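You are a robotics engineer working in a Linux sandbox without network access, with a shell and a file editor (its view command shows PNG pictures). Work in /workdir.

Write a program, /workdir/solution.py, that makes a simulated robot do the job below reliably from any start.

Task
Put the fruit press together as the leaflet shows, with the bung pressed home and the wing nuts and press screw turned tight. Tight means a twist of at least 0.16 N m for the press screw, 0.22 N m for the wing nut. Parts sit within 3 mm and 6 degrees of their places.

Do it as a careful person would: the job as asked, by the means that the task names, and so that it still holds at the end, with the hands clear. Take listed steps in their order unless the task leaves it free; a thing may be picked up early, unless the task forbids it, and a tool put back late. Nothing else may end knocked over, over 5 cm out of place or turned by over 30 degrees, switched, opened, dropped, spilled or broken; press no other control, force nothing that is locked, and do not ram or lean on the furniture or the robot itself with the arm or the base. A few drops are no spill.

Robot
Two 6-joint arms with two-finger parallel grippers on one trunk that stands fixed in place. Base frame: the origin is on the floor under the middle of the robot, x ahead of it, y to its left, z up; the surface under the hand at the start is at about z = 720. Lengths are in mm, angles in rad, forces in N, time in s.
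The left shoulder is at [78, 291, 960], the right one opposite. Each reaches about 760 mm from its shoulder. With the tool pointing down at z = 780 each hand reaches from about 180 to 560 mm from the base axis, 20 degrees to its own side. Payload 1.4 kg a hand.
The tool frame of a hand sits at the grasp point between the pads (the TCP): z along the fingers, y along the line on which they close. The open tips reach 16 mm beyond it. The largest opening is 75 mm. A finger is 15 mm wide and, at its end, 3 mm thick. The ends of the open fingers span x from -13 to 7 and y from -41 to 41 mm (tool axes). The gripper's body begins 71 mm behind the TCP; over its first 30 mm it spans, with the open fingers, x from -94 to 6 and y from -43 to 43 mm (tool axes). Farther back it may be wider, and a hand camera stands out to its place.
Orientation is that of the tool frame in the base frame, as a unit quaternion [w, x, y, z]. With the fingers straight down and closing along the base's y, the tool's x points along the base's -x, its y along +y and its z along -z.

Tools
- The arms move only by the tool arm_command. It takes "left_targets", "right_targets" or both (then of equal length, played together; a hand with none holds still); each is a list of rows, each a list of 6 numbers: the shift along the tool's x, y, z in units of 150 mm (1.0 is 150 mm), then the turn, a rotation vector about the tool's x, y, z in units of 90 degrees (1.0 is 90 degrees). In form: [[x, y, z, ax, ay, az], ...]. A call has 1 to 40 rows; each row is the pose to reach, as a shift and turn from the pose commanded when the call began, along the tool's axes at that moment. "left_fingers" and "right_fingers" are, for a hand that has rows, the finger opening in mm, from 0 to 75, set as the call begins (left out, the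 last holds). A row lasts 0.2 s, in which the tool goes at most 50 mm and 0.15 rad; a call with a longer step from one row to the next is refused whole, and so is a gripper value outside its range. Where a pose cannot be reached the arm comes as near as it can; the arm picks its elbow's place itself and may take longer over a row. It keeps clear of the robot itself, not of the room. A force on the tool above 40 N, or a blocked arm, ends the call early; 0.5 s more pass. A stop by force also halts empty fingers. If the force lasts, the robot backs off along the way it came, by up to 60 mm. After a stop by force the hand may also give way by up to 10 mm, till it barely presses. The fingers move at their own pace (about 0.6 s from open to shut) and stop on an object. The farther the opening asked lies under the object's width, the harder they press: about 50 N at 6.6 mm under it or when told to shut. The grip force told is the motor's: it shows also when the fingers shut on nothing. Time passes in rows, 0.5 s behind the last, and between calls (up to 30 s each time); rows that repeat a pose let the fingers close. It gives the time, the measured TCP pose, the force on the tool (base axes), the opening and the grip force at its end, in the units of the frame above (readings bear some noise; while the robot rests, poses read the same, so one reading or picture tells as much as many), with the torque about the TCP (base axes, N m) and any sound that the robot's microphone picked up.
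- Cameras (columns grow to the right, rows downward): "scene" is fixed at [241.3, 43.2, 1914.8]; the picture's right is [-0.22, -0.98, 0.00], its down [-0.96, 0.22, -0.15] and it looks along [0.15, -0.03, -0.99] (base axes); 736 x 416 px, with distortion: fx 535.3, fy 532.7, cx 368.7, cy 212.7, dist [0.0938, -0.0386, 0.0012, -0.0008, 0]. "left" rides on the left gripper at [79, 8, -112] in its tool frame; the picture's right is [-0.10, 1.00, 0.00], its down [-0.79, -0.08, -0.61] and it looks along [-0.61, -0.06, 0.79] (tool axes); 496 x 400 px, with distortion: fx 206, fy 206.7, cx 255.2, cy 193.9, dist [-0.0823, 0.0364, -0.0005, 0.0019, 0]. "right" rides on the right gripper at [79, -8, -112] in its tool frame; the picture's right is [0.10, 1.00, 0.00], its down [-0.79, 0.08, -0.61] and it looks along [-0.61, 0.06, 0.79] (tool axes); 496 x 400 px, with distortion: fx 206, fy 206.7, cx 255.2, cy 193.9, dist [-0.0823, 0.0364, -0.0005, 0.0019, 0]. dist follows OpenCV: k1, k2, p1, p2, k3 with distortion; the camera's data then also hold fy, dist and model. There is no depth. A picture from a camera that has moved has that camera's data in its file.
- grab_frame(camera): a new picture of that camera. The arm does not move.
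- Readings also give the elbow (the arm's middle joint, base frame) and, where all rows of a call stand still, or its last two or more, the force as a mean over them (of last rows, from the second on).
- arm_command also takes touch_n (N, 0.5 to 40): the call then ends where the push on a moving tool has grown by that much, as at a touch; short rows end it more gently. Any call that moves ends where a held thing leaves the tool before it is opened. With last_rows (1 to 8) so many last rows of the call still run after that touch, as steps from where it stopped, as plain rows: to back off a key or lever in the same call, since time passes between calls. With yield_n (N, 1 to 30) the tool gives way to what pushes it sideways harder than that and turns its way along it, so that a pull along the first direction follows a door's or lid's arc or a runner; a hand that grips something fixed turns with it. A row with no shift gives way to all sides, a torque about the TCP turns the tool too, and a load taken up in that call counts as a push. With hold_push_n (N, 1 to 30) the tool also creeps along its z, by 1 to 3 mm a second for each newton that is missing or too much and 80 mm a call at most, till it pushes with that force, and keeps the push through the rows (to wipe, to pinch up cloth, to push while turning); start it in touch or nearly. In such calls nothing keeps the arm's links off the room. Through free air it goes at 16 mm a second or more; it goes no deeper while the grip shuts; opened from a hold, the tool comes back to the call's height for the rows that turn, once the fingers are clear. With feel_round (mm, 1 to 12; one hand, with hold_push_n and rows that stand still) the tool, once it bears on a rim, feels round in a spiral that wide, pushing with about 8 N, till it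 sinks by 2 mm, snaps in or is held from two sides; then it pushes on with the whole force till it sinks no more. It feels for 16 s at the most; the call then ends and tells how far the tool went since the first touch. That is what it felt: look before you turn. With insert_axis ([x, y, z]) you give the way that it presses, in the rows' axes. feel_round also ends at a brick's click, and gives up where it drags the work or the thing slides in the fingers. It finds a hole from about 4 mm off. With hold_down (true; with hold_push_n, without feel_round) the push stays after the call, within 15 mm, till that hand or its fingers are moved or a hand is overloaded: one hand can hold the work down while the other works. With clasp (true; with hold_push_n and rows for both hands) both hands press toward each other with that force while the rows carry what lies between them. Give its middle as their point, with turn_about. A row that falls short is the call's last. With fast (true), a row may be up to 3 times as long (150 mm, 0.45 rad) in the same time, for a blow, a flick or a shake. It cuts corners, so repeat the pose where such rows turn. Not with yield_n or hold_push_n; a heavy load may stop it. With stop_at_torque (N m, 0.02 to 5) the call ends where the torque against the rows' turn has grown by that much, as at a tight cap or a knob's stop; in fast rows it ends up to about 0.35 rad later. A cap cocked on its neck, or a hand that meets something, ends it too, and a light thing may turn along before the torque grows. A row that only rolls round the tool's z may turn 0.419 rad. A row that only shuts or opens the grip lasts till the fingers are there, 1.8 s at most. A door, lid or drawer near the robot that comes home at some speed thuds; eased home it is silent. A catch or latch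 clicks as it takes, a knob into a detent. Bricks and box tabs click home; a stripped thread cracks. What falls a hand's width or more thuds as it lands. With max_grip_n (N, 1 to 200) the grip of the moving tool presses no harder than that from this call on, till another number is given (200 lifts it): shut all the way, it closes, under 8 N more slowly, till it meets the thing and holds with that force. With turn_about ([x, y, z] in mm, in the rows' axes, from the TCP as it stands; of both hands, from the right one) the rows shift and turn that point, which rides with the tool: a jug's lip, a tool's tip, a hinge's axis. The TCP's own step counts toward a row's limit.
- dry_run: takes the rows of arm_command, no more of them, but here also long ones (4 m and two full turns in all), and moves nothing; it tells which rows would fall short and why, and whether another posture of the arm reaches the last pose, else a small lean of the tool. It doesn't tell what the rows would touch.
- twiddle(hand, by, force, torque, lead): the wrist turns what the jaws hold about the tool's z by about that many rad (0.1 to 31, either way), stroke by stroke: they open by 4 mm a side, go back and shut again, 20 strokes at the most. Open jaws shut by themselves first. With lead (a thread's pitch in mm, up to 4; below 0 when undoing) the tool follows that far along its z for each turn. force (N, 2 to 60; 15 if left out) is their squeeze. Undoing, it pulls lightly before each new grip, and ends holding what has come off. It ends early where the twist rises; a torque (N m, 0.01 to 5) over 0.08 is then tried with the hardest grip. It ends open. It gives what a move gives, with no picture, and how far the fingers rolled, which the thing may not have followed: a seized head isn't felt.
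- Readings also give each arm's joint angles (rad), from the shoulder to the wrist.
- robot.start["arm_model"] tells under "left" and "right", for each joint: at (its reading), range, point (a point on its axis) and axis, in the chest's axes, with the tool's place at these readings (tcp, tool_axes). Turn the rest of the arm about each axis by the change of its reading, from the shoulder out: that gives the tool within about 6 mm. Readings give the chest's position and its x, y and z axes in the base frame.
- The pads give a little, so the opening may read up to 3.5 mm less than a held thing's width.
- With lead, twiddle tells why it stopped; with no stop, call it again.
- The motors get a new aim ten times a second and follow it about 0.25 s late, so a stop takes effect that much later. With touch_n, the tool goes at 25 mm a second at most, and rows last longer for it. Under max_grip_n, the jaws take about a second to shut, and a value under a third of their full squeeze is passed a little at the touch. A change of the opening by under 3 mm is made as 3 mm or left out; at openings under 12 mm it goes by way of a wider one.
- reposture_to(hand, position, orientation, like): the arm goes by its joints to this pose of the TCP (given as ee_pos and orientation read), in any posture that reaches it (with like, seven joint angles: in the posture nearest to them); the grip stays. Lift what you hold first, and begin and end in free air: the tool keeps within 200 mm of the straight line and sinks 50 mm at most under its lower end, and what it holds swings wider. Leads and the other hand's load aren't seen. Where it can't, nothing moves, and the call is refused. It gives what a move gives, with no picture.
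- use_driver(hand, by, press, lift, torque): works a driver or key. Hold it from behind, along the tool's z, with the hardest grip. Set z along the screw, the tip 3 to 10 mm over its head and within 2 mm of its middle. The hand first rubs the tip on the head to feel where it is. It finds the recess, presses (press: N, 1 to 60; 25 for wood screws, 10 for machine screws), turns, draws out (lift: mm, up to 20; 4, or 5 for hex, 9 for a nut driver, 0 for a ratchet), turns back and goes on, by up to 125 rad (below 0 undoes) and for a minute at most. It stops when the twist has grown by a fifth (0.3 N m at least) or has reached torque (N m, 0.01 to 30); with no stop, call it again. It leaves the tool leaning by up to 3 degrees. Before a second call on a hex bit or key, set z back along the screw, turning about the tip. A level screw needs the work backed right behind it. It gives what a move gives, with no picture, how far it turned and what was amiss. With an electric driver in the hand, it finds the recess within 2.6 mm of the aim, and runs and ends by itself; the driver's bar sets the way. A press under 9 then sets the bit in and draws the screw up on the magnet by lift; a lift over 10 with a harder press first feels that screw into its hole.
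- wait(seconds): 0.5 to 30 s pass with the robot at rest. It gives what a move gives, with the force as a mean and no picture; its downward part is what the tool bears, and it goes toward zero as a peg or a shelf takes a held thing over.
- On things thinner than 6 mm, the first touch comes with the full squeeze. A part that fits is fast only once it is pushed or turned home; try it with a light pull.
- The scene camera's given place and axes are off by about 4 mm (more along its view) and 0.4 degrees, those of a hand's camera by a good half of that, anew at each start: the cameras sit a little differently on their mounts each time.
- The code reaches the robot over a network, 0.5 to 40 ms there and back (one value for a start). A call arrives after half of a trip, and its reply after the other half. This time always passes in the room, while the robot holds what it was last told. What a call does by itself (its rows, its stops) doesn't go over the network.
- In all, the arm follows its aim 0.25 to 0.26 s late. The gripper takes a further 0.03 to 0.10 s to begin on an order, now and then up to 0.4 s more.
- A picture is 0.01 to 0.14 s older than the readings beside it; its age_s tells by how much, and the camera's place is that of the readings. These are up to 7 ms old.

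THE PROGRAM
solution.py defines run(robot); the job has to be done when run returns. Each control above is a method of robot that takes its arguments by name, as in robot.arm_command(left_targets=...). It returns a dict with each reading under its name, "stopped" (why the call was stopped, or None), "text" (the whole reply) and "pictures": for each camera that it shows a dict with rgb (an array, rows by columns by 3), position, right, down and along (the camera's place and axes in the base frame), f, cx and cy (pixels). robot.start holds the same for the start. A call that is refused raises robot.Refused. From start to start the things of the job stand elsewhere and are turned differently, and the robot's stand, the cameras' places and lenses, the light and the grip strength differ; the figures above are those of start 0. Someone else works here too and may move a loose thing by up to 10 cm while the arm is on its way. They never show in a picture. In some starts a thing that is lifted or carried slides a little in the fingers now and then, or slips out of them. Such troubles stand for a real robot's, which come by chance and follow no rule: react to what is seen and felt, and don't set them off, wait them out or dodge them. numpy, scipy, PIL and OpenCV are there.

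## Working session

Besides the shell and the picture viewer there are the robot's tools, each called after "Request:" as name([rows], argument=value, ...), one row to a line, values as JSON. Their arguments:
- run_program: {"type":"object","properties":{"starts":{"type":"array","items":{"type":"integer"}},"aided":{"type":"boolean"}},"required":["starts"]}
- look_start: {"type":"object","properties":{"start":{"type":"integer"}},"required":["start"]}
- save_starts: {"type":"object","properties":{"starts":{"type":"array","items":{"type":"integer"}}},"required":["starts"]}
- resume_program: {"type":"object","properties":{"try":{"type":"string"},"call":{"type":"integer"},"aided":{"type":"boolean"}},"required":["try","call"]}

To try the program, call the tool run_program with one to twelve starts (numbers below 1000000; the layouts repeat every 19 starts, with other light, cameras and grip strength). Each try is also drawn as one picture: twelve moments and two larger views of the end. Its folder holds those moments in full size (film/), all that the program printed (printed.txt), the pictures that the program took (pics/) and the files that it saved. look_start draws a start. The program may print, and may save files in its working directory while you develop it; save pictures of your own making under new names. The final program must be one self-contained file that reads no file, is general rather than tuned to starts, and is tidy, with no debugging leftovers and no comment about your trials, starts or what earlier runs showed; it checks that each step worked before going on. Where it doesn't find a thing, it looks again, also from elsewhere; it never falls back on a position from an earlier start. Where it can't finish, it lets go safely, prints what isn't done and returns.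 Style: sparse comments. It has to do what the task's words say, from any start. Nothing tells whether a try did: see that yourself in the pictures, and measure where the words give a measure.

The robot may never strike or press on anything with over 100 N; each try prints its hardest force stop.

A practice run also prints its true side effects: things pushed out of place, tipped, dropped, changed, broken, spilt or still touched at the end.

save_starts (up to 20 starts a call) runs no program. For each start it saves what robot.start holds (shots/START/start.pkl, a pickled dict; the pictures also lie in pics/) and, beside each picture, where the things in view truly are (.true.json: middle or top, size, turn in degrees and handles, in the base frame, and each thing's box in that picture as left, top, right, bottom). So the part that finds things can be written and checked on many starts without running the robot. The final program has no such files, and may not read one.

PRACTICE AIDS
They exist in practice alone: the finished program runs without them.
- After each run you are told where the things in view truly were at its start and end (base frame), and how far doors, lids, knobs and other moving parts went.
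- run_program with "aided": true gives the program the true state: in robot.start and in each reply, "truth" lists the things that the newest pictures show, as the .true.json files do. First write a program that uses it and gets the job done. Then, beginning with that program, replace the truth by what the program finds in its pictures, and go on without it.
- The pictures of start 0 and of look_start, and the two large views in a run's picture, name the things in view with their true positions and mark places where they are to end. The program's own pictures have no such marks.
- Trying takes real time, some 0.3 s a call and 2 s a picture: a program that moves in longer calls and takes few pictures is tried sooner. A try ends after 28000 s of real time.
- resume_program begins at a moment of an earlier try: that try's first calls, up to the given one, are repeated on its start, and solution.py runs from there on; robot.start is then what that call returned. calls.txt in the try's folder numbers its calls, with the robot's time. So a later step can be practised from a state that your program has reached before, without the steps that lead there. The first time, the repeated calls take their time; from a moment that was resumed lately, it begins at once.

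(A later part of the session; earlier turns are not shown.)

```bash
cd /workdir && cat dev/t110.py; cat dev/lib.py; sed -n 1,40p src/g_job.py
```

```text
from lib import *
h=job(74,80,'s11'); a=h.right; room=h.room; DEV['log']=io.StringIO()
for s,k in zip(h.staves[5:8],(2,3,7)): s.local=POCKETS[k]
s=h.staves[7]; ims=[]
v=pic(h,72,80,479,34); h.snap=lambda arm=None: v; h.look(a,h.rack); print('tool in stave at hover',np.round((inv(s.pose)@a.pose)[:3,3],1))
g=pose(p=(0,0,88))@pose(pointing(0,20))@shift(0,0,-11.5)
s.local,s.holder=inv(g),a; a.cargo=s; a.held_as=s.local
for n,kn in ((487,0),(490,0),(494,0),(503,1),(505,1)):
    v=pic(h,72,80,n,20); h.snap=lambda arm=None: v; h.look(a,h.rack)
    keep=s.local; res=[]
    down=unit(-a.pose[2,:3]*[1,0,1])
    for sw in range(-10,45,3):
        dx,dz=grid(span(6,1),span(10,1)).T
        pv=pose(p=TIP)@pose(ry(sw))@pose(p=-TIP)
        s.local=pv@a.held_as
        room.choose([v],s,a.pose@pose(p=np.c_[dx,0*dx,dz])@s.local,1.0)
        room.adjust([v],{s:spread_about(a.pose,s.pose,x=1.2,y=1,z=1.2,ax=1,ay=1,az=1)})
        res.append((*room.agreement([v],s),s.local))
    print(n,' '.join('%d:%.2f'%(np.degrees(offset(r[2]@inv(a.held_as))[4]),r[0]) for r in res))
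    f,c,s.local=max(res,key=lambda r:r[0]); print('   best',f,c,'top moved',np.round(carry(s.local,[0,0,88])-carry(a.held_as,[0,0,88]),1))
    ims.append(overlay(room,v,4,at=carry(s.pose,[0,0,45]),half=75,text=n))
    s.local=keep; DEV['log']=None; h.inspect(a,v,bool(kn)); DEV['log']=io.StringIO()
sheet(ims,3)
import sys,glob,pickle,os,time
os.environ['OMP_NUM_THREADS']=os.environ['OPENBLAS_NUM_THREADS']='1'
for f in sorted(glob.glob('/workdir/src/*.py'))+['/workdir/dev/debug.py']: exec(compile(open(f).read(),f,'exec'))
DEV['dir']='/workdir/tmp'
def sheet(ims,cols,name='a'):
    h=max(i.shape[0] for i in ims); w=max(i.shape[1] for i in ims)
    ims=[np.pad(i,((0,h-i.shape[0]),(0,w-i.shape[1]),(0,0))) for i in ims]
    while len(ims)%cols: ims.append(ims[0]*0)
    cv2.imwrite(f'/workdir/tmp/{name}.png',np.vstack([np.hstack(ims[i:i+cols]) for i in range(0,len(ims),cols)]))
class End(BaseException): pass
def folder(run,start='*'): return glob.glob(f'/workdir/runs/{int(run):03d}_start{start}')[0]
class Replay:
    class Refused(Exception): pass
    def __init__(s,run,start='*',until=1e9):
        s.f=open(folder(run,start)+'/tape.pkl','rb'); s.start=pickle.load(s.f); s.until=until; DEV.update(n=0,calls=0,t=0.)
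    def __getattr__(s,name):
        def call(**k):
            if DEV['calls']>=s.until: raise End('until')
            try: n,_,r=pickle.load(s.f)
            except EOFError: raise End('tape out')
            if n!=name: raise End(f'diverged at {DEV["calls"]}: {name} for {n}')
            DEV['calls']+=1; DEV['n']+=name=='grab_frame'; DEV['t']=r.get('time',DEV['t']); return r
        return call
def tape(run,start='*'):
    f=open(folder(run,start)+'/tape.pkl','rb'); out=[('start',{},pickle.load(f))]
    while True:
        try: out.append(pickle.load(f))
        except EOFError: return out
def plot(curves,w=260,h=260,dots=True,title=''):
    im=np.full((h,w,3),255,np.uint8); A=np.vstack([np.c_[x,y] for x,y in curves]); lo,hi=A.min(0),A.max(0); hi=hi+1e-6
    f=lambda x,y: np.int32((np.c_[x,y]-lo)/(hi-lo)*[w-20,-(h-34)]+[10,h-16])
    if lo[1]<0<hi[1]: cv2.polylines(im,[f([lo[0],hi[0]],[0,0])],False,(200,200,200))
    for (x,y),c in zip(curves,itertools.cycle([(200,0,0),(0,0,220),(0,150,0),(0,150,200),(150,0,150),(0,0,0)])):
        if dots!='only': cv2.polylines(im,[f(x,y)],False,c,1,cv2.LINE_AA)
        if dots:
            for p in f(x,y): cv2.circle(im,tuple(p),1,c,-1)
    cv2.putText(im,'%s y %.2f..%.2f'%(title,lo[1],hi[1]),(2,12),0,.4,(0,0,0)); cv2.putText(im,'x %.2f..%.2f'%(lo[0],hi[0]),(2,h-3),0,.4,(0,0,0)); return im
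import io,contextlib,types
def replay(run,st,until=1e9,hook=None):
    """Runs the run's own solution.py on its tape; returns its module namespace with ['H']."""
    G={}; exec(compile(open(folder(run,st)+'/solution.py').read(),'sol','exec'),G)
    R=Replay(run,st,until); G['DEV']=DEV; DEV['log']=io.StringIO(); G['Tap']=lambda r:r; G['save_state']=lambda h,*a:G.update(H=h)
    G['dbg_view']=lambda room,v,text='': hook and hook(G,room,v)
    try: G['run'](R)
    except (End,Exception) as e: print("replay end:",e)
    DEV['log']=None; return G
def job(run,st,name=None):
    h=Job(Replay(run,st))
    if name: load_state(h,name if '/' in name else folder(run,st)+'/'+name+'.pkl')
    return h
def snaps(run,st):
    """Yields (n, job, view) with the state as it was at each dbg_view."""
    f=f'/workdir/tmp/v{run}_{st}.pkl'
    if not os.path.exists(f): os.system(f'cd /workdir/dev; python3 snaps.py {run} {st} >/dev/null')
    h=job(run,st); th=h.room.things; ref=lambda x: None if x is None else getattr(h,x) if isinstance(x,str) else th[x]
    for s in pickle.load(open(f,'rb')):
        for t,(l,o) in zip(th,s['things']): t.local,t.holder=l,ref(o)
        h.room.area=WORK_AREA[:2]+around(h.base.middle,510)[2:]
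        for a,d in zip(h.arms,s['arms']): vars(a).update(d); a.cargo=ref(a.cargo)
        v=View.__new__(View); vars(v).update(s['view']); v.mount=getattr(h,s['side']); v.maps={}; v.rgb=s['rgb'].astype(np.float32); v.root=np.sqrt(v.rgb+10); v.n=s['n']
        yield s['n'],h,v
RUNS={s:r for r,ss in ((22,(0,1,3,4,5,6)),(23,(7,8,9,10,11,13)),(24,(14,15,16,17,18)),(21,(2,12))) for s in ss}
def assemble(h):
    b=h.base; h.strainer.put(b.pose@shift(z=FLOOR),b); h.cage.put(b.pose@pose(rz(90),(0,0,FLOOR)),b)
    for s,slot in zip(h.staves,SLOTS): s.put(h.cage.pose@slot,h.cage)
    h.ram.put(b.pose@shift(z=FLOOR+20),b); h.beam.put(b.pose@pose(rz(90),(0,0,SHOULDER)),b); h.bung.put(b.pose@shift(DRAIN,0,FLOOR-7.2),b)
def topview(h,x=(250,780),y=(-480,330),sc=.55,text='',extra=()):
    im=np.full((int((x[1]-x[0])*sc),int((y[1]-y[0])*sc),3),235,np.uint8)
    f=lambda P: np.int32(np.c_[(y[1]-P[:,1])*sc,(x[1]-P[:,0])*sc]*8)
    col=dict(steel=(170,170,170),cream=(255,60,60),brown=(60,90,130),wood=(90,170,220),red=(40,40,200),brass=(0,160,0),black=(0,0,0))
    S=[(carry(t.pose,s),t) for t in h.room.known() for s in t.part.solids]
    for P,t in sorted(S,key=lambda a:a[0][:,2].max()+1000*(a[1].part.size<30)):
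        c=col[t.part.colour] if t is not h.leaflet else (200,220,220)
        if t is h.base and P[:,2].max()<TABLE+18: c=(120,120,200)
        if t is h.base and P[:,2].max()>TABLE+36: c=(70,70,70)
        if t is h.base and 18<P[:,2].max()-TABLE<27: cv2.polylines(im,[cv2.convexHull(f(P))],True,c,1,cv2.LINE_AA,3); continue
        cv2.fillConvexPoly(im,cv2.convexHull(f(P)),c,cv2.LINE_AA,3)
    for P,c in extra: cv2.polylines(im,[f(np.array(P))],False,c,1,cv2.LINE_AA,3)
    cv2.putText(im,str(text),(3,16),0,.6,(0,0,0),2); return im
def frames(h,run,st,wanted):
    """Yields (n, view) from a tape, with the arms as they were read."""
    f=open(folder(run,st)+'/tape.pkl','rb'); pickle.load(f); n=0
    while n<max(wanted):
        name,k,r=pickle.load(f)
        if name=='grab_frame':
            n+=1
            if n in wanted:
                side=k['camera']; arm=None if side=='scene' else getattr(h,side)
                if arm: arm.correction=np.eye(4)
                v=h.view(r['pictures'][side],arm); v.n=n; yield n,v
        else:
            for a in h.arms:
                if a.side+'_joint angles' in r: a.note(r)
def pic(h,run,st,n,gap=75):
    """A View from a run's pics/ folder (no tape)."""
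    import json
    f=glob.glob(folder(run,st)+'/pics/%03d_*.png'%n)[0]; side=f.split('_')[-1][:-4]
    j=f[:-4]+'.json'
    p=json.load(open(j if os.path.exists(j) else folder(run,st)+'/pics/000_scene.json')); p['rgb']=cv2.imread(f)[...,::-1].copy()
    arm=None if side=='scene' else getattr(h,side)
    if arm: arm.correction=np.eye(4); arm.motors=arm.chain.ik(camera_pose(p)@inv(arm.lens)); arm.slack=np.zeros(6); arm.gap=gap
    v=h.view(p,arm); v.n=n; return v


# ---------------------------------------------------------------- looking and moving

# Tool place, heading and tilt of the left hand's first looks; the right hand's are their mirror image.
SURVEY = (((340, 400, 1000), 0, 0), ((470, 330, 1010), -25, 22), ((340, 150, 1000), 20, 0),
          ((420, 60, 1010), -15, 28), ((330, 60, 990), -75, 5))
PARK = ((230, 520, 1010), 10, 5)


class Hands:
    def __init__(self, robot):
        self.robot = robot
        self.left, self.right = self.arms = [Arm(robot, side) for side in ("left", "right")]
        self.left.other, self.right.other = self.right, self.left
        self.scene = Mount(robot.start["pictures"]["scene"])
        self.room = room = Room(self.arms)
        self.planner, self.trying, self.waiting = Planner(room), None, []
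        self.base, self.rack, self.cage, self.beam, self.ram, self.strainer, self.block, self.bung, self.leaflet = (
            room.add(make()) for make in
            (make_base, make_rack, make_cage, make_beam, make_ram, make_strainer, make_block, make_bung, make_leaflet))
        stave, nut = make_stave(), make_nut()
        self.staves = [room.add(stave, pocket, self.rack) for pocket in POCKETS]
        self.nuts = [room.add(nut), room.add(nut)]
        self.screw = room.add(make_screw(), pose(rz(90), (0, 0, 4)), self.block)

    def view(self, picture, arm=None):
        mount = arm or self.scene
        q = arm and arm.chain.ik(camera_pose(picture) @ inv(arm.lens)) - TRAIL * arm.slack
        balls = np.vstack([other.balls(other.q, other.gap) for other in self.arms])
        eye = arm.pose @ arm.lens @ nudge(arm.errors[11:]) if arm else mount.camera(q, mount.errors)
        balls = np.c_[carry(inv(eye), balls[:, :3]), balls[:, 3] + (1.5 if arm else 8)]
        return View(picture, mount, q, balls[np.linalg.norm(balls[:, :3], axis=1) > balls[:, 3] + 25])

    def snap(self, arm=None):
        name = arm.side if arm else "scene"
        return self.view(self.robot.grab_frame(camera=name)["pictures"][name], arm)

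    def look(self, arm, at=None):
        """A picture by the hand's camera. Laid over the press and the thing, it corrects the hand's place."""
```

```bash
cd /workdir && cat src/f_plan.py
```

```text
# ---------------------------------------------------------------- planning

# Where on the pads a part is taken (tool x and z), and what that costs.
BITES = ((-2, 3, 0.0), (0, 8, 0.15), (3, 11.5, 0.5), (0, 11.5, 0.5))
NO_WAY = 1e3
ABOVE_ALL = TABLE + 135
NEAR_EDGE = 300.0
SPARE, PINCH_SPARE = 14.0, 9.0


def fingertips(gap):
    """The corners of the fingers' ends and of the gripper's body, in the tool frame."""
    half = np.asarray(gap, float)[..., None, None] / 2
    corners = np.array([[8, 2, 16], [-5, 2, 16], [-94, 26, -48.0]]) + half * [0, 1, 0]
    return np.concatenate([corners, corners * [1, -1, 1]], -2)


def grasps_of(part, holds, room, arm):
    """All ways to take a part by these holds: tool poses in its frame, widths and costs."""
    poses, widths, costs = [], [], []
    spins = pose(pointing(0, np.arange(-180, 180, 5.0)))
    for (frame, width, cost), flip, (x, z, extra) in itertools.product(holds, (0, 180), BITES):
        ways = frame @ pose(rz(flip)) @ spins @ shift(-x, 0, -z)
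        hand = arm.hand_balls(width + 10)
        balls = np.concatenate([carry(ways, hand[:, :3]), np.tile(hand[:, 3:], (len(ways), 1, 1))], -1)
        ways = ways[room.clearance(balls, [Thing(part, np.eye(4))], 4, floor=False) > 2.9]
        poses += list(ways)
        widths += [width] * len(ways)
        costs += [cost + extra] * len(ways)
    return np.array(poses), np.array(widths), np.array(costs)


def pinches_of(thing):
    """Ways to pinch a slim thing anyhow as it lies, also with the hand leaned sideways."""
    yaw, lean, tilt = grid(np.arange(0, 360, 7.5), (-30, -20, -10, 0, 10, 20, 30), np.arange(-30, 60, 5)).T
    points = (carry(thing.pose, np.r_[thing.part.corners, thing.part.points]) - thing.middle) @ rz(yaw)
    points *= np.abs(points[..., :1]) < 22
    low, high = points.min(1), points.max(1)
    widths, centres = (high - low)[:, 1], thing.middle + (rz(yaw) @ (low + high)[..., None])[..., 0] / 2
    tools = pose(rz(yaw) @ rx(lean) @ pointing(0, tilt), centres) @ shift(-1.5, 0, -11.5)
    lift = thing.corners[:, 2].min() + 2 - carry(tools, fingertips(widths + PINCH_SPARE))[..., 2].min(1)
    tools[:, 2, 3] += np.maximum(lift, 0)
    costs, usable = (widths - widths.min()) / 25 + (lean / 40) ** 2 + np.maximum(lift, 0) / 6, (lift < 7) & (widths < 62)
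    return inv(thing.pose) @ tools[usable], widths[usable], costs[usable]


class Stop:
    """A pose in which a part is put down or taken up. It is reached from above, the last way (entry) in touch."""

    def __init__(self, local, on=None, entry=0.0, lands=None, cost=0.0, spare=8.0, peek=None, back=0.0):
        self.local, self.on, self.entry, self.cost, self.spare = local, on, entry, cost, spare
        self.lands, self.peek, self.back = lands, peek, back

    @property
    def where(self):
        return self.local if self.on is None else self.on.pose @ self.local

    def holds(self, thing):
        """Whether the thing is here already."""
        if not thing.found or self.on is None or thing.holder is not self.on:
            return False
        error = (thing.pose - (self.where if self.lands is None else self.lands))[:3, 3]
        return np.linalg.norm(error[:2]) < 2 and error[2] < 3 and slant(thing.pose) < 5

    @property
    def rise(self):
        return max(self.entry + 24, ABOVE_ALL - self.where[2, 3])


class Planner:
    def __init__(self, room):
        self.room, self.grasps, self.shunned = room, {}, []
        trunk = Part("trunk", None, 0, 0)
        trunk.slab(*2 * (TRUNK[:2] + 9), 0, TRUNK[2] - TABLE, 0, 0)
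        self.fixtures = [Thing(trunk.finish(), on_table(0, 0))]

    def obstacles(self, *apart):
        return [thing for thing in self.room.known() if thing not in apart] + self.fixtures

    def clearance(self, arm, q, gap):
        """How far the arm and its load keep from all things, and from the height to which any loose thing reaches."""
        balls = arm.balls(q, gap)[..., :-13, :]
        links = arm.link_balls(q)[..., 5:, :]
        if arm.cargo:
            part = arm.cargo.part
            points = carry(arm.tool(q) @ arm.cargo.local, np.r_[part.corners, part.spots])
            balls = np.concatenate([balls, np.concatenate([points, 0 * points[..., :1]], -1)], -2)
        balls = np.concatenate([balls, links], -2)
        above = (balls[..., 2] - balls[..., 3]).min(-1) - ABOVE_ALL + 45
        return np.minimum(self.room.clearance(balls, self.obstacles(arm.cargo), 30.0), above)

    def route(self, arm, goal, gap):
        """Corners of a way in joint space that keeps off everything."""
        start, lift = arm.q, np.array([0, -1, 0, 1, 0, 0.0])
        low, high = arm.chain.limits.T + [[0.08], [-0.08]]
        rooms = self.clearance(arm, np.array([start, goal]), gap)
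        ends = arm.chain.fk(np.array([start, goal]))

        def clear(corners, most):
            for a, b in zip([start, *corners], corners):
                path = np.linspace(a, b, int(np.abs(b - a).max() / 0.05) + 3)
                apart = np.linalg.norm(arm.chain.fk(path)[:, None, :2, 3] - ends[:, :2, 3], axis=-1)
                need = np.minimum((rooms - 2 + 0.15 * apart).min(1), most)
                if (self.clearance(arm, path, gap) < need).any():
                    return False
            return True

        def length(corners):
            return np.linalg.norm(np.diff([start, *corners], axis=0) * [3, 3, 2, 1, 1, 0.7], axis=1).sum()

        def climbs(q):
            straight = arm.chain.ik(pose(p=np.outer([40, 80, 120], UP)) @ arm.chain.fk(q))
            steps = [[]] + [list(straight[:k + 1]) for k in np.flatnonzero(arm.margin(straight) > 0.03)]
            return steps + [way + [np.clip([q, *way][-1] + by * lift, low, high)] for way in steps[:3] for by in (0.12, 0.3)]

        rng, ups, downs = np.random.default_rng(0), climbs(start), [way[::-1] + [goal] for way in climbs(goal)]
        ways = sorted((up + down for up in ups for down in downs), key=length)
        detours = 0.35 * lift + rng.normal(0, [0.25, 0.25, 0.3, 0.4, 0.3, 0.5], (120, 6))
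        middles = np.clip((start + goal) / 2 + detours, low, high)
        ways += sorted((ups[rng.integers(len(ups))] + [q] + downs[rng.integers(len(downs))]
                        for q in middles[middles[:, 2] > 0.5]), key=length)
        for most, corners in itertools.product((22, 10), ways):
            if clear(corners, most):
                return corners
        raise Failed("no free way for the arm")

    def way_out(self, thing):
        """The least shift along the table after which the thing can be lifted past what overhangs it."""
        points, others = carry(thing.pose, thing.part.points), self.obstacles(thing)
        if thing.holder is None:
            for distance in (0, 8, 16, 24, 32, 40):
                shifts = at_height(ngon(distance, 12), 0)
                lifts = (points + shifts[:, None])[:, None] + np.outer(np.arange(3, 45, 8), UP)[:, None]
                rooms = [self.room.room_at(lift.reshape(-1, 3), others) for lift in lifts[:12 if distance else 1]]
                if max(rooms) > (3 if distance else 0):
                    return shifts[np.argmax(rooms)]
        return np.zeros(3)

    def slides(self, thing, farthest):
        """For each direction, the shifts along the table that are open to the thing, with the room that they gain."""
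        points, others = carry(thing.pose, thing.part.points), self.obstacles(thing)
        first = self.room.room_at(points, others)
        for direction in at_height(ngon(1, 24), 0):
            steps = []
            for way in np.outer(np.arange(8, farthest + 1, 8), direction):
                room = self.room.room_at(points + way, others)
                if room < min(first - 1, 3) or thing.middle[0] + way[0] < NEAR_EDGE:
                    break
                steps.append((min(room, 25) - first - 0.1 * np.linalg.norm(way), way))
            if steps:
                yield steps

    def roomier(self, thing):
        """Places close by with more room, to which the thing can be slid."""
        steps = sorted(itertools.chain(*self.slides(thing, 40)), key=lambda step: -step[0])
        return [Stop(pose(p=way) @ thing.pose) for _, way in steps[:3]]

    def rakes(self, thing, stave):
        """How an upright stave can shift the thing to more room, best first: its first pose and its way."""
        options, others = [], self.obstacles(thing, stave)
        for steps, aside in itertools.product(self.slides(thing, 96), (0, -4, 4, -7, 7)):
            ahead = unit(steps[0][1])
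            start = thing.middle + ahead * (((thing.corners - thing.middle) @ ahead).min() - 13)
            start = pose(rz(heading(ahead)), np.r_[start[:2], thing.corners[:, 2].min() + 3]) @ shift(y=aside)
            for gain, way in [(0, -8 * ahead), (0, 0 * ahead), *steps]:
                if self.room.room_at(carry(start, stave.part.points) + way + 8 * ahead, others) < 2.5:
                    break
                options.append((gain - 0.2 * abs(aside), start, way + 8 * ahead))
        return [option[1:] for option in sorted(options, key=lambda option: -option[0]) if option[0] > 4]

    def way_cost(self, stop, way, arm, tools):
        """What it costs to go on along the table from these tool poses."""
        cost = np.zeros(len(tools))
        for moved in (pose(p=way) @ tools, pose(p=way / 2) @ tools):
            cost += self.reach_cost(arm, moved, stop.rise)
            free = cost < NO_WAY
            if free.any():
                cost[free] += self.crowd_cost(arm, moved[free], np.full(free.sum(), 20), stop, [])
        return cost

    def free_places(self, thing, lie, step=45, keep_off=()):
        """For each turn of the thing, lying so, its poses on the open table that suit the one arm, the other and both."""
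        y0, y1 = self.room.area[2:]
        spots = at_height(grid(np.arange(NEAR_EDGE + 20, 520, 20), np.arange(y0 + 120, y1 - 120, 20)), TABLE + 20)
        shoulders = np.array([[arm.chain.shoulder] for arm in self.room.arms])
        reaches = np.abs(np.linalg.norm((spots - shoulders)[..., :2], axis=2) - 340)
        lie = pose(p=-np.r_[carry(lie, thing.part.middle)[:2], carry(lie, thing.part.corners)[:, 2].min()]) @ lie
        bulk = thing.part.middle + grid(*(span(half, 30) for half in thing.part.halves))
        footprint, places = np.unique((carry(lie, bulk) * [1, 1, 0]).round(), axis=0), []
        for yaw in range(0, 360, step):
            points = spots[:, None] + footprint @ rz(yaw).T
            rooms = self.room.clearance(np.dstack([points, 0 * points[..., 0]]), self.obstacles(thing), 95, floor=False)
            usable = (rooms > 25) & (points[..., 0].min(1) > NEAR_EDGE)
            for point in keep_off:
                rooms -= 3 * np.maximum(170 - np.linalg.norm((points - point)[..., :2], axis=2).min(1), 0)
            best = {np.argmax(np.where(usable, rooms - 0.3 * reach, -np.inf)) for reach in (*reaches, reaches.max(0))}
            places += [on_table(*spots[k, :2], yaw) @ lie for k in best if usable[k]]
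        return places

    def set_downs(self, thing, keep_off=()):
        return [Stop(place) for place in self.free_places(thing, thing.resting, 45, keep_off)]

    def lay_downs(self, thing):
        return [Stop(place, spare=12) for place in self.free_places(thing, thing.part.rests[-1][0], 30)]

    def reach_cost(self, arm, tools, rise):
        cost = 0.0
        for height in (0, rise):
            margin = arm.margin(arm.solve(shift(z=height) @ tools, exact=False))
            cost = np.maximum(cost, np.where(margin < 0.07, NO_WAY, 4 * np.maximum(0.35 - margin, 0) ** 2 / 0.35))
        return cost

    def crowd_cost(self, arm, tools, gaps, stop, apart, least=1.0):
        """What the nearness of other things costs on the way back and up from these tool poses, and for the view."""
        cost, heights = np.zeros(len(tools)), np.r_[0, np.arange(12, stop.rise + 20, 25).clip(None, stop.rise)]
        for back, height in itertools.product(np.unique([0, stop.back]), heights):
            open_ = np.flatnonzero(cost < NO_WAY)
            if len(open_):
                lifted = pose(p=height * UP - back * unit(tools[open_, :3, 2] * [1, 1, 0])) @ tools[open_]
                balls = arm.balls(arm.solve(lifted, exact=False), gaps[open_], lifted)
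                room = self.room.clearance(np.delete(balls, np.s_[-13:-8], 1), self.obstacles(*apart), 20, floor=False)
                floor = (balls[..., 2] - balls[..., 3]).min(1) - TABLE
                price = 1.5 * (1 - room / 20) ** 3 + np.maximum(1 - floor / 4, 0)
                cost[open_] = np.maximum(cost[open_], np.where((room < least) | (floor < 1.5 * (least - 1)), NO_WAY, price))
        ahead = carry(shift(z=25) @ tools @ arm.lens, [[0, 0, 30]])
        view = self.room.clearance(np.dstack([ahead, 0 * ahead[..., 0]]), self.obstacles(*apart), 45, floor=False)
        return cost + 1.5 * (1 - view / 45)

    def plan(self, thing, goals, middles=(), taste=None, rough=False):
        """The first carry of the cheapest chain of carries: its cost, arm, grasp, width and where it ends."""
        part, arms, pinched = thing.part, self.room.arms, rough and thing.part.slim
        if (part, rough) not in self.grasps:
            self.grasps[part, rough] = grasps_of(part, part.holds + part.pinches * rough, self.room, arms[0])
        poses, widths, costs = pinches_of(thing) if pinched else self.grasps[part, rough]
        holder = thing.holder if thing.holder in arms else None
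        if holder:
            poses, widths, costs = np.r_[poses, [inv(thing.local)]], np.r_[widths, holder.gap + 2], np.r_[costs, 0]
        n = len(poses)
        stops = [Stop(thing.pose, spare=PINCH_SPARE if pinched else SPARE), *middles, *goals]
        ends = np.arange(len(stops)) > len(middles)
        puts = [stop.where for stop in stops]
        takes = [where if stop.lands is None else stop.lands for stop, where in zip(stops, puts)]
        edge = np.array([[8, 0, 16, 1], [-5, 0, 16, 1], [-94, 0, -48, 1], [100, 0, -125, 1.0]]).T

        def first_guess(where, stop):
            tools = where @ poses
            above = (tools[:, 2] @ edge).min(1) > TABLE - 0.5
            cost = np.full((len(arms), n), NO_WAY)
            for row, arm in zip(cost, arms):
                row[above] = self.reach_cost(arm, tools[above], stop.rise)
                for tool in [tool for user, tool in self.shunned if user is arm]:
                    near = np.linalg.norm(tools[:, :3, 3] - tool[:3, 3], axis=1) < 20
                    row += 0.7 * near * ((tools[:, :3, :3] * tool[:3, :3]).sum((1, 2)) > 2.9)
            return cost.ravel()

        table = np.full((2, len(stops), len(arms) * n), NO_WAY)
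        for i, stop in enumerate(stops):
            if i:
                table[1, i] = first_guess(puts[i], stop) + stop.cost
            if i and not ends[i]:
                table[0, i] = table[1, i] - stop.cost if stop.lands is None else first_guess(takes[i], stop)
            elif i and taste:
                table[1, i] += np.concatenate([taste(arm, puts[i] @ poses) for arm in arms])
        if not holder:
            table[0, 0] = first_guess(takes[0], stops[0])
        checked = table >= NO_WAY
        if holder:
            table[0, 1:, n - 1::n] = NO_WAY
            table[0, 0, arms.index(holder) * n + n - 1] = 0
        holding = np.tile(costs, len(arms)) + 2.0
        for _ in range(400):
            reached, chains = np.where(np.arange(len(stops)), NO_WAY, 0.0), []
            for _ in range(3 if middles else 1):
                lifted = reached[:, None] + table[0]
                held = lifted.min(0) + holding
                total = held + table[1]
                reached = total.min(1)
                chains.append((np.where(ends, reached, 2 * NO_WAY), total, lifted))
            last = int(np.argmin([chain[0].min() for chain in chains]))
            cost, i = chains[last][0].min(), chains[last][0].argmin()
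            if cost >= NO_WAY:
                return None
            sure = True
            for _, total, lifted in chains[last::-1]:
                g, end = total[i].argmin(), i
                i = lifted[:, g].argmin()
                merit = lifted[i] + holding + table[1, end]
                for side, row in ((0, i), (1, end)):
                    if not checked[side, row, g]:
                        sure = False
                        batch = np.argsort(np.where(checked[side, row], 2 * NO_WAY, merit))[:120]
                        batch = batch[~checked[side, row, batch] & (merit[batch] < NO_WAY)]
                        checked[side, row, batch] = True
                        for k, arm in enumerate(arms):
                            own = batch[batch // n == k]
                            tools = (takes, puts)[side][row] @ poses[own % n]
                            gaps = widths[own % n] + (stops[row].spare if side else stops[0].spare)
                            table[side, row, own] += self.crowd_cost(arm, tools, gaps, stops[row], [thing])
            if sure:
                dbg("plan", thing.part.name, float(cost), "carries", last + 1, arms[g // n], "tilts", tilt_of(takes[0] @ poses[g % n]), tilt_of(puts[end] @ poses[g % n]), "width", widths[g % n], "to", puts[end])
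                return cost, arms[g // n], poses[g % n], widths[g % n], stops[end]
        return None
```

```bash
cd /workdir && cat src/j_steps.py; grep -n "def make_stave" -A22 src/c_shape.py; grep -n "^class Part" -A45 src/c_shape.py
```

```text
# ---------------------------------------------------------------- the leaflet's steps

STAGES = ["bung", "strainer disc", "basket cage", "staves", "press ram", "cross beam", "wing nuts", "press screw"]


def upright_hand(arm, tools):
    return np.maximum(np.degrees(np.arccos(np.clip(-tools[:, 2, 2], -1, 1))) - 45, 0) / 15


class Job(Turner):
    def fit_bung(self):
        self.need(self.bung)
        goals = [Stop(pose(rz(yaw), (DRAIN, 0, FLOOR - 7.2)), self.base, 7.2) for yaw in (0, 120, 240)]
        arm, stop, goal = self.bring(self.bung, goals, self.planner.lay_downs(self.bung))
        snapped = self.press(arm, self.enter(arm, stop, goal))
        self.release(arm, stop, snapped)
        if not snapped:
            raise Failed("the bung doesn't snap home")

    def fit_strainer(self):
        self.place(self.strainer, [Stop(pose(rz(yaw), (0, 0, FLOOR)), self.base, 18) for yaw in (0, 120, 240)])

    def fit_cage(self):
        """Takes the cage down a little off centre, to clear the bung, and then onto the pins."""
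        goals = [Stop(pose(rz(yaw), (0, 0, FLOOR)), self.base, 25) for yaw in (90, -90)]
        if any(goal.holds(self.cage) for goal in goals):
            return
        arm, stop, goal = self.bring(self.cage, goals)
        aside = pose(p=3.5 * self.base.pose[:3, 0]) @ goal
        arm.settle(shift(z=stop.entry + HOVER) @ aside, 0.7, arm.foot)
        arm.line(shift(z=20) @ aside, 5, free=False)
        arm.settle(shift(z=20) @ goal, 0.7, arm.foot, 2, free=False)
        dbg("  past bung", arm.miss(goal, arm.foot))
        self.lower(arm, goal, 17)
        self.release(arm, stop)

    def slot_order(self):
        """The slots that take a stave by its narrow sides come first, while there is room beside them."""
        way = unit((self.cage.middle - self.right.chain.shoulder)[:2])
        along = [(self.cage.pose @ slot)[:2, 0] @ way for slot in SLOTS]
        return [SLOTS[k] for k in np.argsort([-abs(a) - 0.01 * a for a in along])]

    def pick_end(self, stave, plan):
        """Takes that end of a fallen stave for its top which gives the better plan."""
        ends, costs = [stave.pose, stave.pose @ pose(ry(180), 98 * UP)], []
        for stave.local in ends:
            costs.append((plan() or [NO_WAY])[0])
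        stave.local = ends[np.argmin(costs)]

    def fit_stave(self, slot):
        seat = self.cage.pose @ slot
        goals = [Stop(shift(z=drop) @ slot @ pose(rz(yaw)), self.cage, 72 - drop, seat @ pose(rz(yaw)), cost, 6)
                 for drop, cost in ((0, 0), (8, 0.3), (18, 1.5)) for yaw in (0, 180)]
        staves = [stave for stave in self.staves if stave.found]
        loose = [stave for stave in staves
                 if stave.holder is not self.cage or np.linalg.norm((stave.pose - seat)[:2, 3]) < 10]
        if not loose:
            raise Failed("a stave was not found")
        pockets = [Stop(pocket, self.rack, 25) for pocket in POCKETS
                   if all(np.linalg.norm((self.rack.pose @ pocket - stave.pose)[:3, 3]) > 15 for stave in loose)]
        for stave in sorted(loose, key=lambda stave: (stave.holder is None, stave.holder is not self.cage)):
            if stave.holder is not self.rack:
                middles = pockets + (self.planner.set_downs(stave) if slant(stave.resting) > 45 else [])
                if stave.holder is None:
                    self.pick_end(stave, lambda: self.planner.plan(stave, goals, middles, upright_hand))
                return self.place(stave, goals, middles, upright_hand)
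        dbg("SLOT", heading(seat[:3, 0]))
        dbg_quiet(True)
        for middles in ([], pockets):
            plans = [self.planner.plan(stave, goals, middles, upright_hand) for stave in loose]
            costs = [plan[0] if plan else NO_WAY for plan in plans]
            if min(costs) < 4.6:
                break
        dbg_quiet(False)
        far = [np.linalg.norm(stave.middle - self.right.chain.shoulder) for stave in loose]
        self.place(loose[np.argmin(costs - 0.004 * np.array(far))], goals, pockets, upright_hand)

    def off_centre(self, ram):
        """Looks into the basket, from above or else from two sides; tells how far the ram is from the middle."""
        room, middle, cage = self.room, self.base.pose @ shift(z=FLOOR + 20), self.cage.local
        top, views = carry(middle, 88 * UP), []
        for _ in range(2):
            arm = self.vantage(top, (130, 160, 190), arms=[view.mount.other for view in views])
            if arm is None:
                break
            views.append(self.look(arm, self.base))
            room.choose(views, ram, pose(p=grid(span(6, 1), span(6, 1), span(1, 1))) @ middle, 1.0)
            room.adjust(views, {ram: spread(2, 2, 0.7), self.cage: spread(1, 1, 0.1, az=1)}, [self.base], (2, 1.5, 1.5))
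            dbg("  ram at", (ram.pose - middle)[:3, 3], *room.agreement(views, ram), "cage", (self.cage.local - cage)[:3, 3], arm, tilt_of(arm.pose))
            dbg_view(room, views[-1])
            self.cage.local = cage
            if unit(views[0].eye - top)[2] > 0.9 and room.agreement(views, ram)[0] > 0.65:
                break
        if not views:
            raise Failed("the basket can't be looked into")
        return (ram.pose - middle)[:3, 3] * [1, 1, 0]

    def fit_ram(self):
        """Lowers the ram into the basket. It has play there, and is shifted till it stands in the middle."""
        ram, goals = self.ram, [Stop(pose(rz(yaw), (0, 0, FLOOR + 20)), self.base, 78) for yaw in (0, 120, 240)]
        self.need(ram)
        if ram.holder is not self.base or ram.pose[2, 3] > goals[0].where[2, 3] + 4:
            self.place(ram, goals, (), upright_hand)
        for within in (1.4, 1.4, 1.7, 2.0, 2.3):
            error, seen = self.off_centre(ram), ram.pose
            if np.linalg.norm(error) < within:
                return
            plan = self.planner.plan(ram, goals, (), upright_hand)
            if plan is None:
                raise Failed("no way to take the press ram")
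            _, arm, grasp, width, stop = plan
            self.grip(arm, ram, grasp, width)
            ram.local[::2, 3] = (inv(arm.pose) @ seen)[::2, 3]
            goal = pose(p=(stop.where - ram.pose)[:3, 3] * [1, 1, 0]) @ arm.pose
            dbg("  shift", arm.miss(goal))
            arm.line(shift(z=4) @ arm.pose, 4, free=False)
            arm.settle(shift(z=4) @ goal, 0.6, arm.foot)
            arm.line(goal, 4, free=False)
            arm.settle(goal, 0.7, arm.foot, 2, free=False)
            dbg("  shifted", arm.miss(goal, arm.foot))
            self.release(arm, stop, sure=True)
        raise Failed("the press ram is off centre")

    def stand_nut(self, nut):
        """Stands a nut on its foot in the open. Let go at a slant, it tips onto its foot."""
        for _ in range(6):
            self.need(nut)
            if slant(nut.resting) < 10:
                return
            goals = [Stop(place @ pose(rx(side * lean), 8.4 * np.sin(np.radians(lean)) * UP),
                          lands=place, cost=cost, spare=spare, back=lean)
                     for place in self.planner.free_places(nut, np.eye(4)) for side in (-1, 1)
                     for lean, cost, spare in ((0, 0, 12), (20, 0.25, 12), (30, 0.55, 12), (36, 1.5, 4.5))]
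            self.place(nut, goals, self.planner.lay_downs(nut))
            nut.lose()
            self.find()
        raise Failed("the wing nut doesn't stand")

    def fit_beam(self):
        self.place(self.beam, [Stop(pose(rz(yaw), (0, 0, SHOULDER)), self.base, STUD_TOP - SHOULDER, peek=(-45, 0, 0))
                               for yaw in (90, -90)])

    def fit_nut(self, side):
        """Winds a nut onto the stud on this side; the two nuts are alike."""
        def order(nut):
            if not nut.found:
                return 2, 0
            if nut.holder is self.base:
                return (-2 if side * nut.local[1, 3] > 0 else 3), 0
            return -(nut.holder in self.arms), np.linalg.norm(nut.middle - goals[0].where[:3, 3])

        goals = [Stop(pose(rz(yaw), (0, side * POST, STUD_TOP - 11)), self.base, 11) for yaw in range(0, 360, 15)]
        nut = min(self.nuts, key=order)
        self.need(nut)
        if nut.holder is not self.base:
            self.stand_nut(nut)
            arm, stop, goal = self.bring(nut, goals, self.planner.set_downs(nut), upright_hand)
            self.enter(arm, stop, goal)
            self.release(arm, stop)
        self.wind(nut, TABLE + BEAM_TOP)

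    def fit_screw(self):
        if self.screw.holder is not self.base:
            goals = [Stop(pose(rz(yaw), (0, 0, SHOULDER - 10.5)), self.base, 36.5) for yaw in range(0, 360, 15)]
            arm, stop, goal = self.bring(self.screw, goals, (), upright_hand)
            self.enter(arm, stop, goal)
            self.release(arm, stop)
        self.crank(self.screw, TABLE + FLOOR + 108)

    def steps(self):
        """What is to be done, in the leaflet's order: the stage, a step and its details."""
        yield "bung", self.fit_bung
        yield "strainer disc", self.fit_strainer
        yield "basket cage", self.fit_cage
        for slot in self.slot_order():
            yield "staves", self.fit_stave, slot
        yield "press ram", self.fit_ram
        for nut in self.nuts:
            yield "cross beam", self.stand_nut, nut
        yield "cross beam", self.fit_beam
        for side in (1, -1):
            yield "wing nuts", self.fit_nut, side
        yield "press screw", self.fit_screw

    def clear_off(self):
        """Puts back whatever is still held, and takes the hands away."""
        for _ in range(3):
            try:
                self.withdraw()
                for arm in self.arms:
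                    if arm.cargo:
                        self.put_aside(arm)
                    self.park(arm)
                return
            except Failed as why:
                print(f"While clearing off, {why}.")


def run(robot):
    job, stage = Job(robot), STAGES[0]
    try:
        job.survey()
        dbg_save(job, "survey")
        for stage, *step in job.steps():
            job.attempt(*step)
            dbg_save(job, stage)
        print("The press is put together.")
    except Exception as why:
        dbg("CRASH", __import__("traceback").format_exc())
        print(f"Stopped, as {why}. Not done: {', '.join(STAGES[STAGES.index(stage):])}.")
    job.clear_off()
190:def make_stave():
191-    stave = Part("stave", "wood", 180, (8, 36, 64, 92))
192-    stave.slab(10, 20, 2, 96, [0, 2], 8)
193-    for z0, z1 in ((96, 98), (2, 0)):
194-        stave.solid(rect(10, 20), z0, z1, rect(7, 17))
195-        stave.loop(at_height(rect(7, 17), z1), 5)
196-    stave.box(7, 17, 0, 98)
197-    stave.hold((0, 0, 88), [90], 20)
198-    stave.hold((0, 0, 88), [0], 10)
199-    for x in (-2.5, 2.5):
200-        stave.hold((x, 0, 86), [90], 20, 0.5)
201-    stave.rest(ry(90), 180, 9)
202-    stave.rest(rx(90), 180, 15)
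203-    return stave.finish()
204-
205-
206-def make_beam():
207-    beam = Part("cross beam", "red", 180, 14, 2.6)
208-    beam.slab(232, 32, 0, 15.5, [24, 4], 2)
209-    beam.rod(14.1, 15.5, 26, 1, (0, 20))
210-    beam.circle(26, 7.2, 12)
211-    for x in (-POST, POST):
212-        beam.circle(15.5, 4.6, 12, x=x)
5:class Part:
6-    """A part's edges for the cameras, its solids that hide things, its bulk and its holds."""
7-
8-    def __init__(self, name, colour, period, face, weight=0.0):
9-        self.name, self.colour, self.weight = name, colour, weight
10-        self.points, self.tangents, self.cones, self.solids = [], [], [], []
11-        self.bulk, self.holds, self.pinches, self.twists, self.pitch = [], [], [], [], 0.0
12-        self.alike, self.telltale = [], np.zeros((0, 3))
13-        self.rocks = self.skews = False
14-        self.rests = [(np.eye(4), period, face)]
15-        self.frame = np.eye(4)
16-
17-    def line(self, a, b, n):
18-        a, b = carry(self.frame, [a, b])
19-        self.points.append(a + np.outer(spaced(n), b - a))
20-        self.tangents.append(np.tile(unit(b - a), (n, 1)))
21-
22-    def loop(self, corners, n):
23-        for a, b, k in zip(corners, np.roll(corners, -1, 0), np.resize(n, len(corners))):
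24-            self.line(a, b, k)
25-
26-    def circle(self, z, r, n, x=0.0, y=0.0):
27-        ring = ngon(1, n, 0.1)
28-        self.points.append(carry(self.frame, at_height(ring * r + [x, y], z)))
29-        self.tangents.append(at_height(ring[:, ::-1] * [-1, 1], 0) @ self.frame[:3, :3].T)
30-
31-    def solid(self, outline, z0, z1, top=None):
32-        top = outline if top is None else top
33-        self.solids.append(carry(self.frame, np.r_[at_height(outline, z0), at_height(top, z1)]))
34-
35-    def prism(self, outline, z0, z1, around, upright):
36-        self.solid(outline, z0, z1)
37-        self.loop(at_height(outline, z0), around)
38-        self.loop(at_height(outline, z1), around)
39-        for corner in outline:
40-            self.line([*corner, z0], [*corner, z1], upright)
41-
42-    def cone(self, z0, z1, r0, r1, n, x=0.0, y=0.0):
43-        self.solid(ngon(r0, 16) + [x, y], z0, z1, ngon(r1, 16) + [x, y])
44-        if n:
45-            self.cones.append((*carry(self.frame, [[x, y, z0], [x, y, z1]]), r0, r1, n))
46-
47-    def box(self, w, h, z0, z1, x=0.0, y=0.0, corner=0.0, wall=1e3):
48-        centre = self.frame @ shift(x, y, (z0 + z1) / 2)
49-        self.bulk.append((centre, (w / 2, h / 2, (z1 - z0) / 2, corner, wall)))
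50-
```

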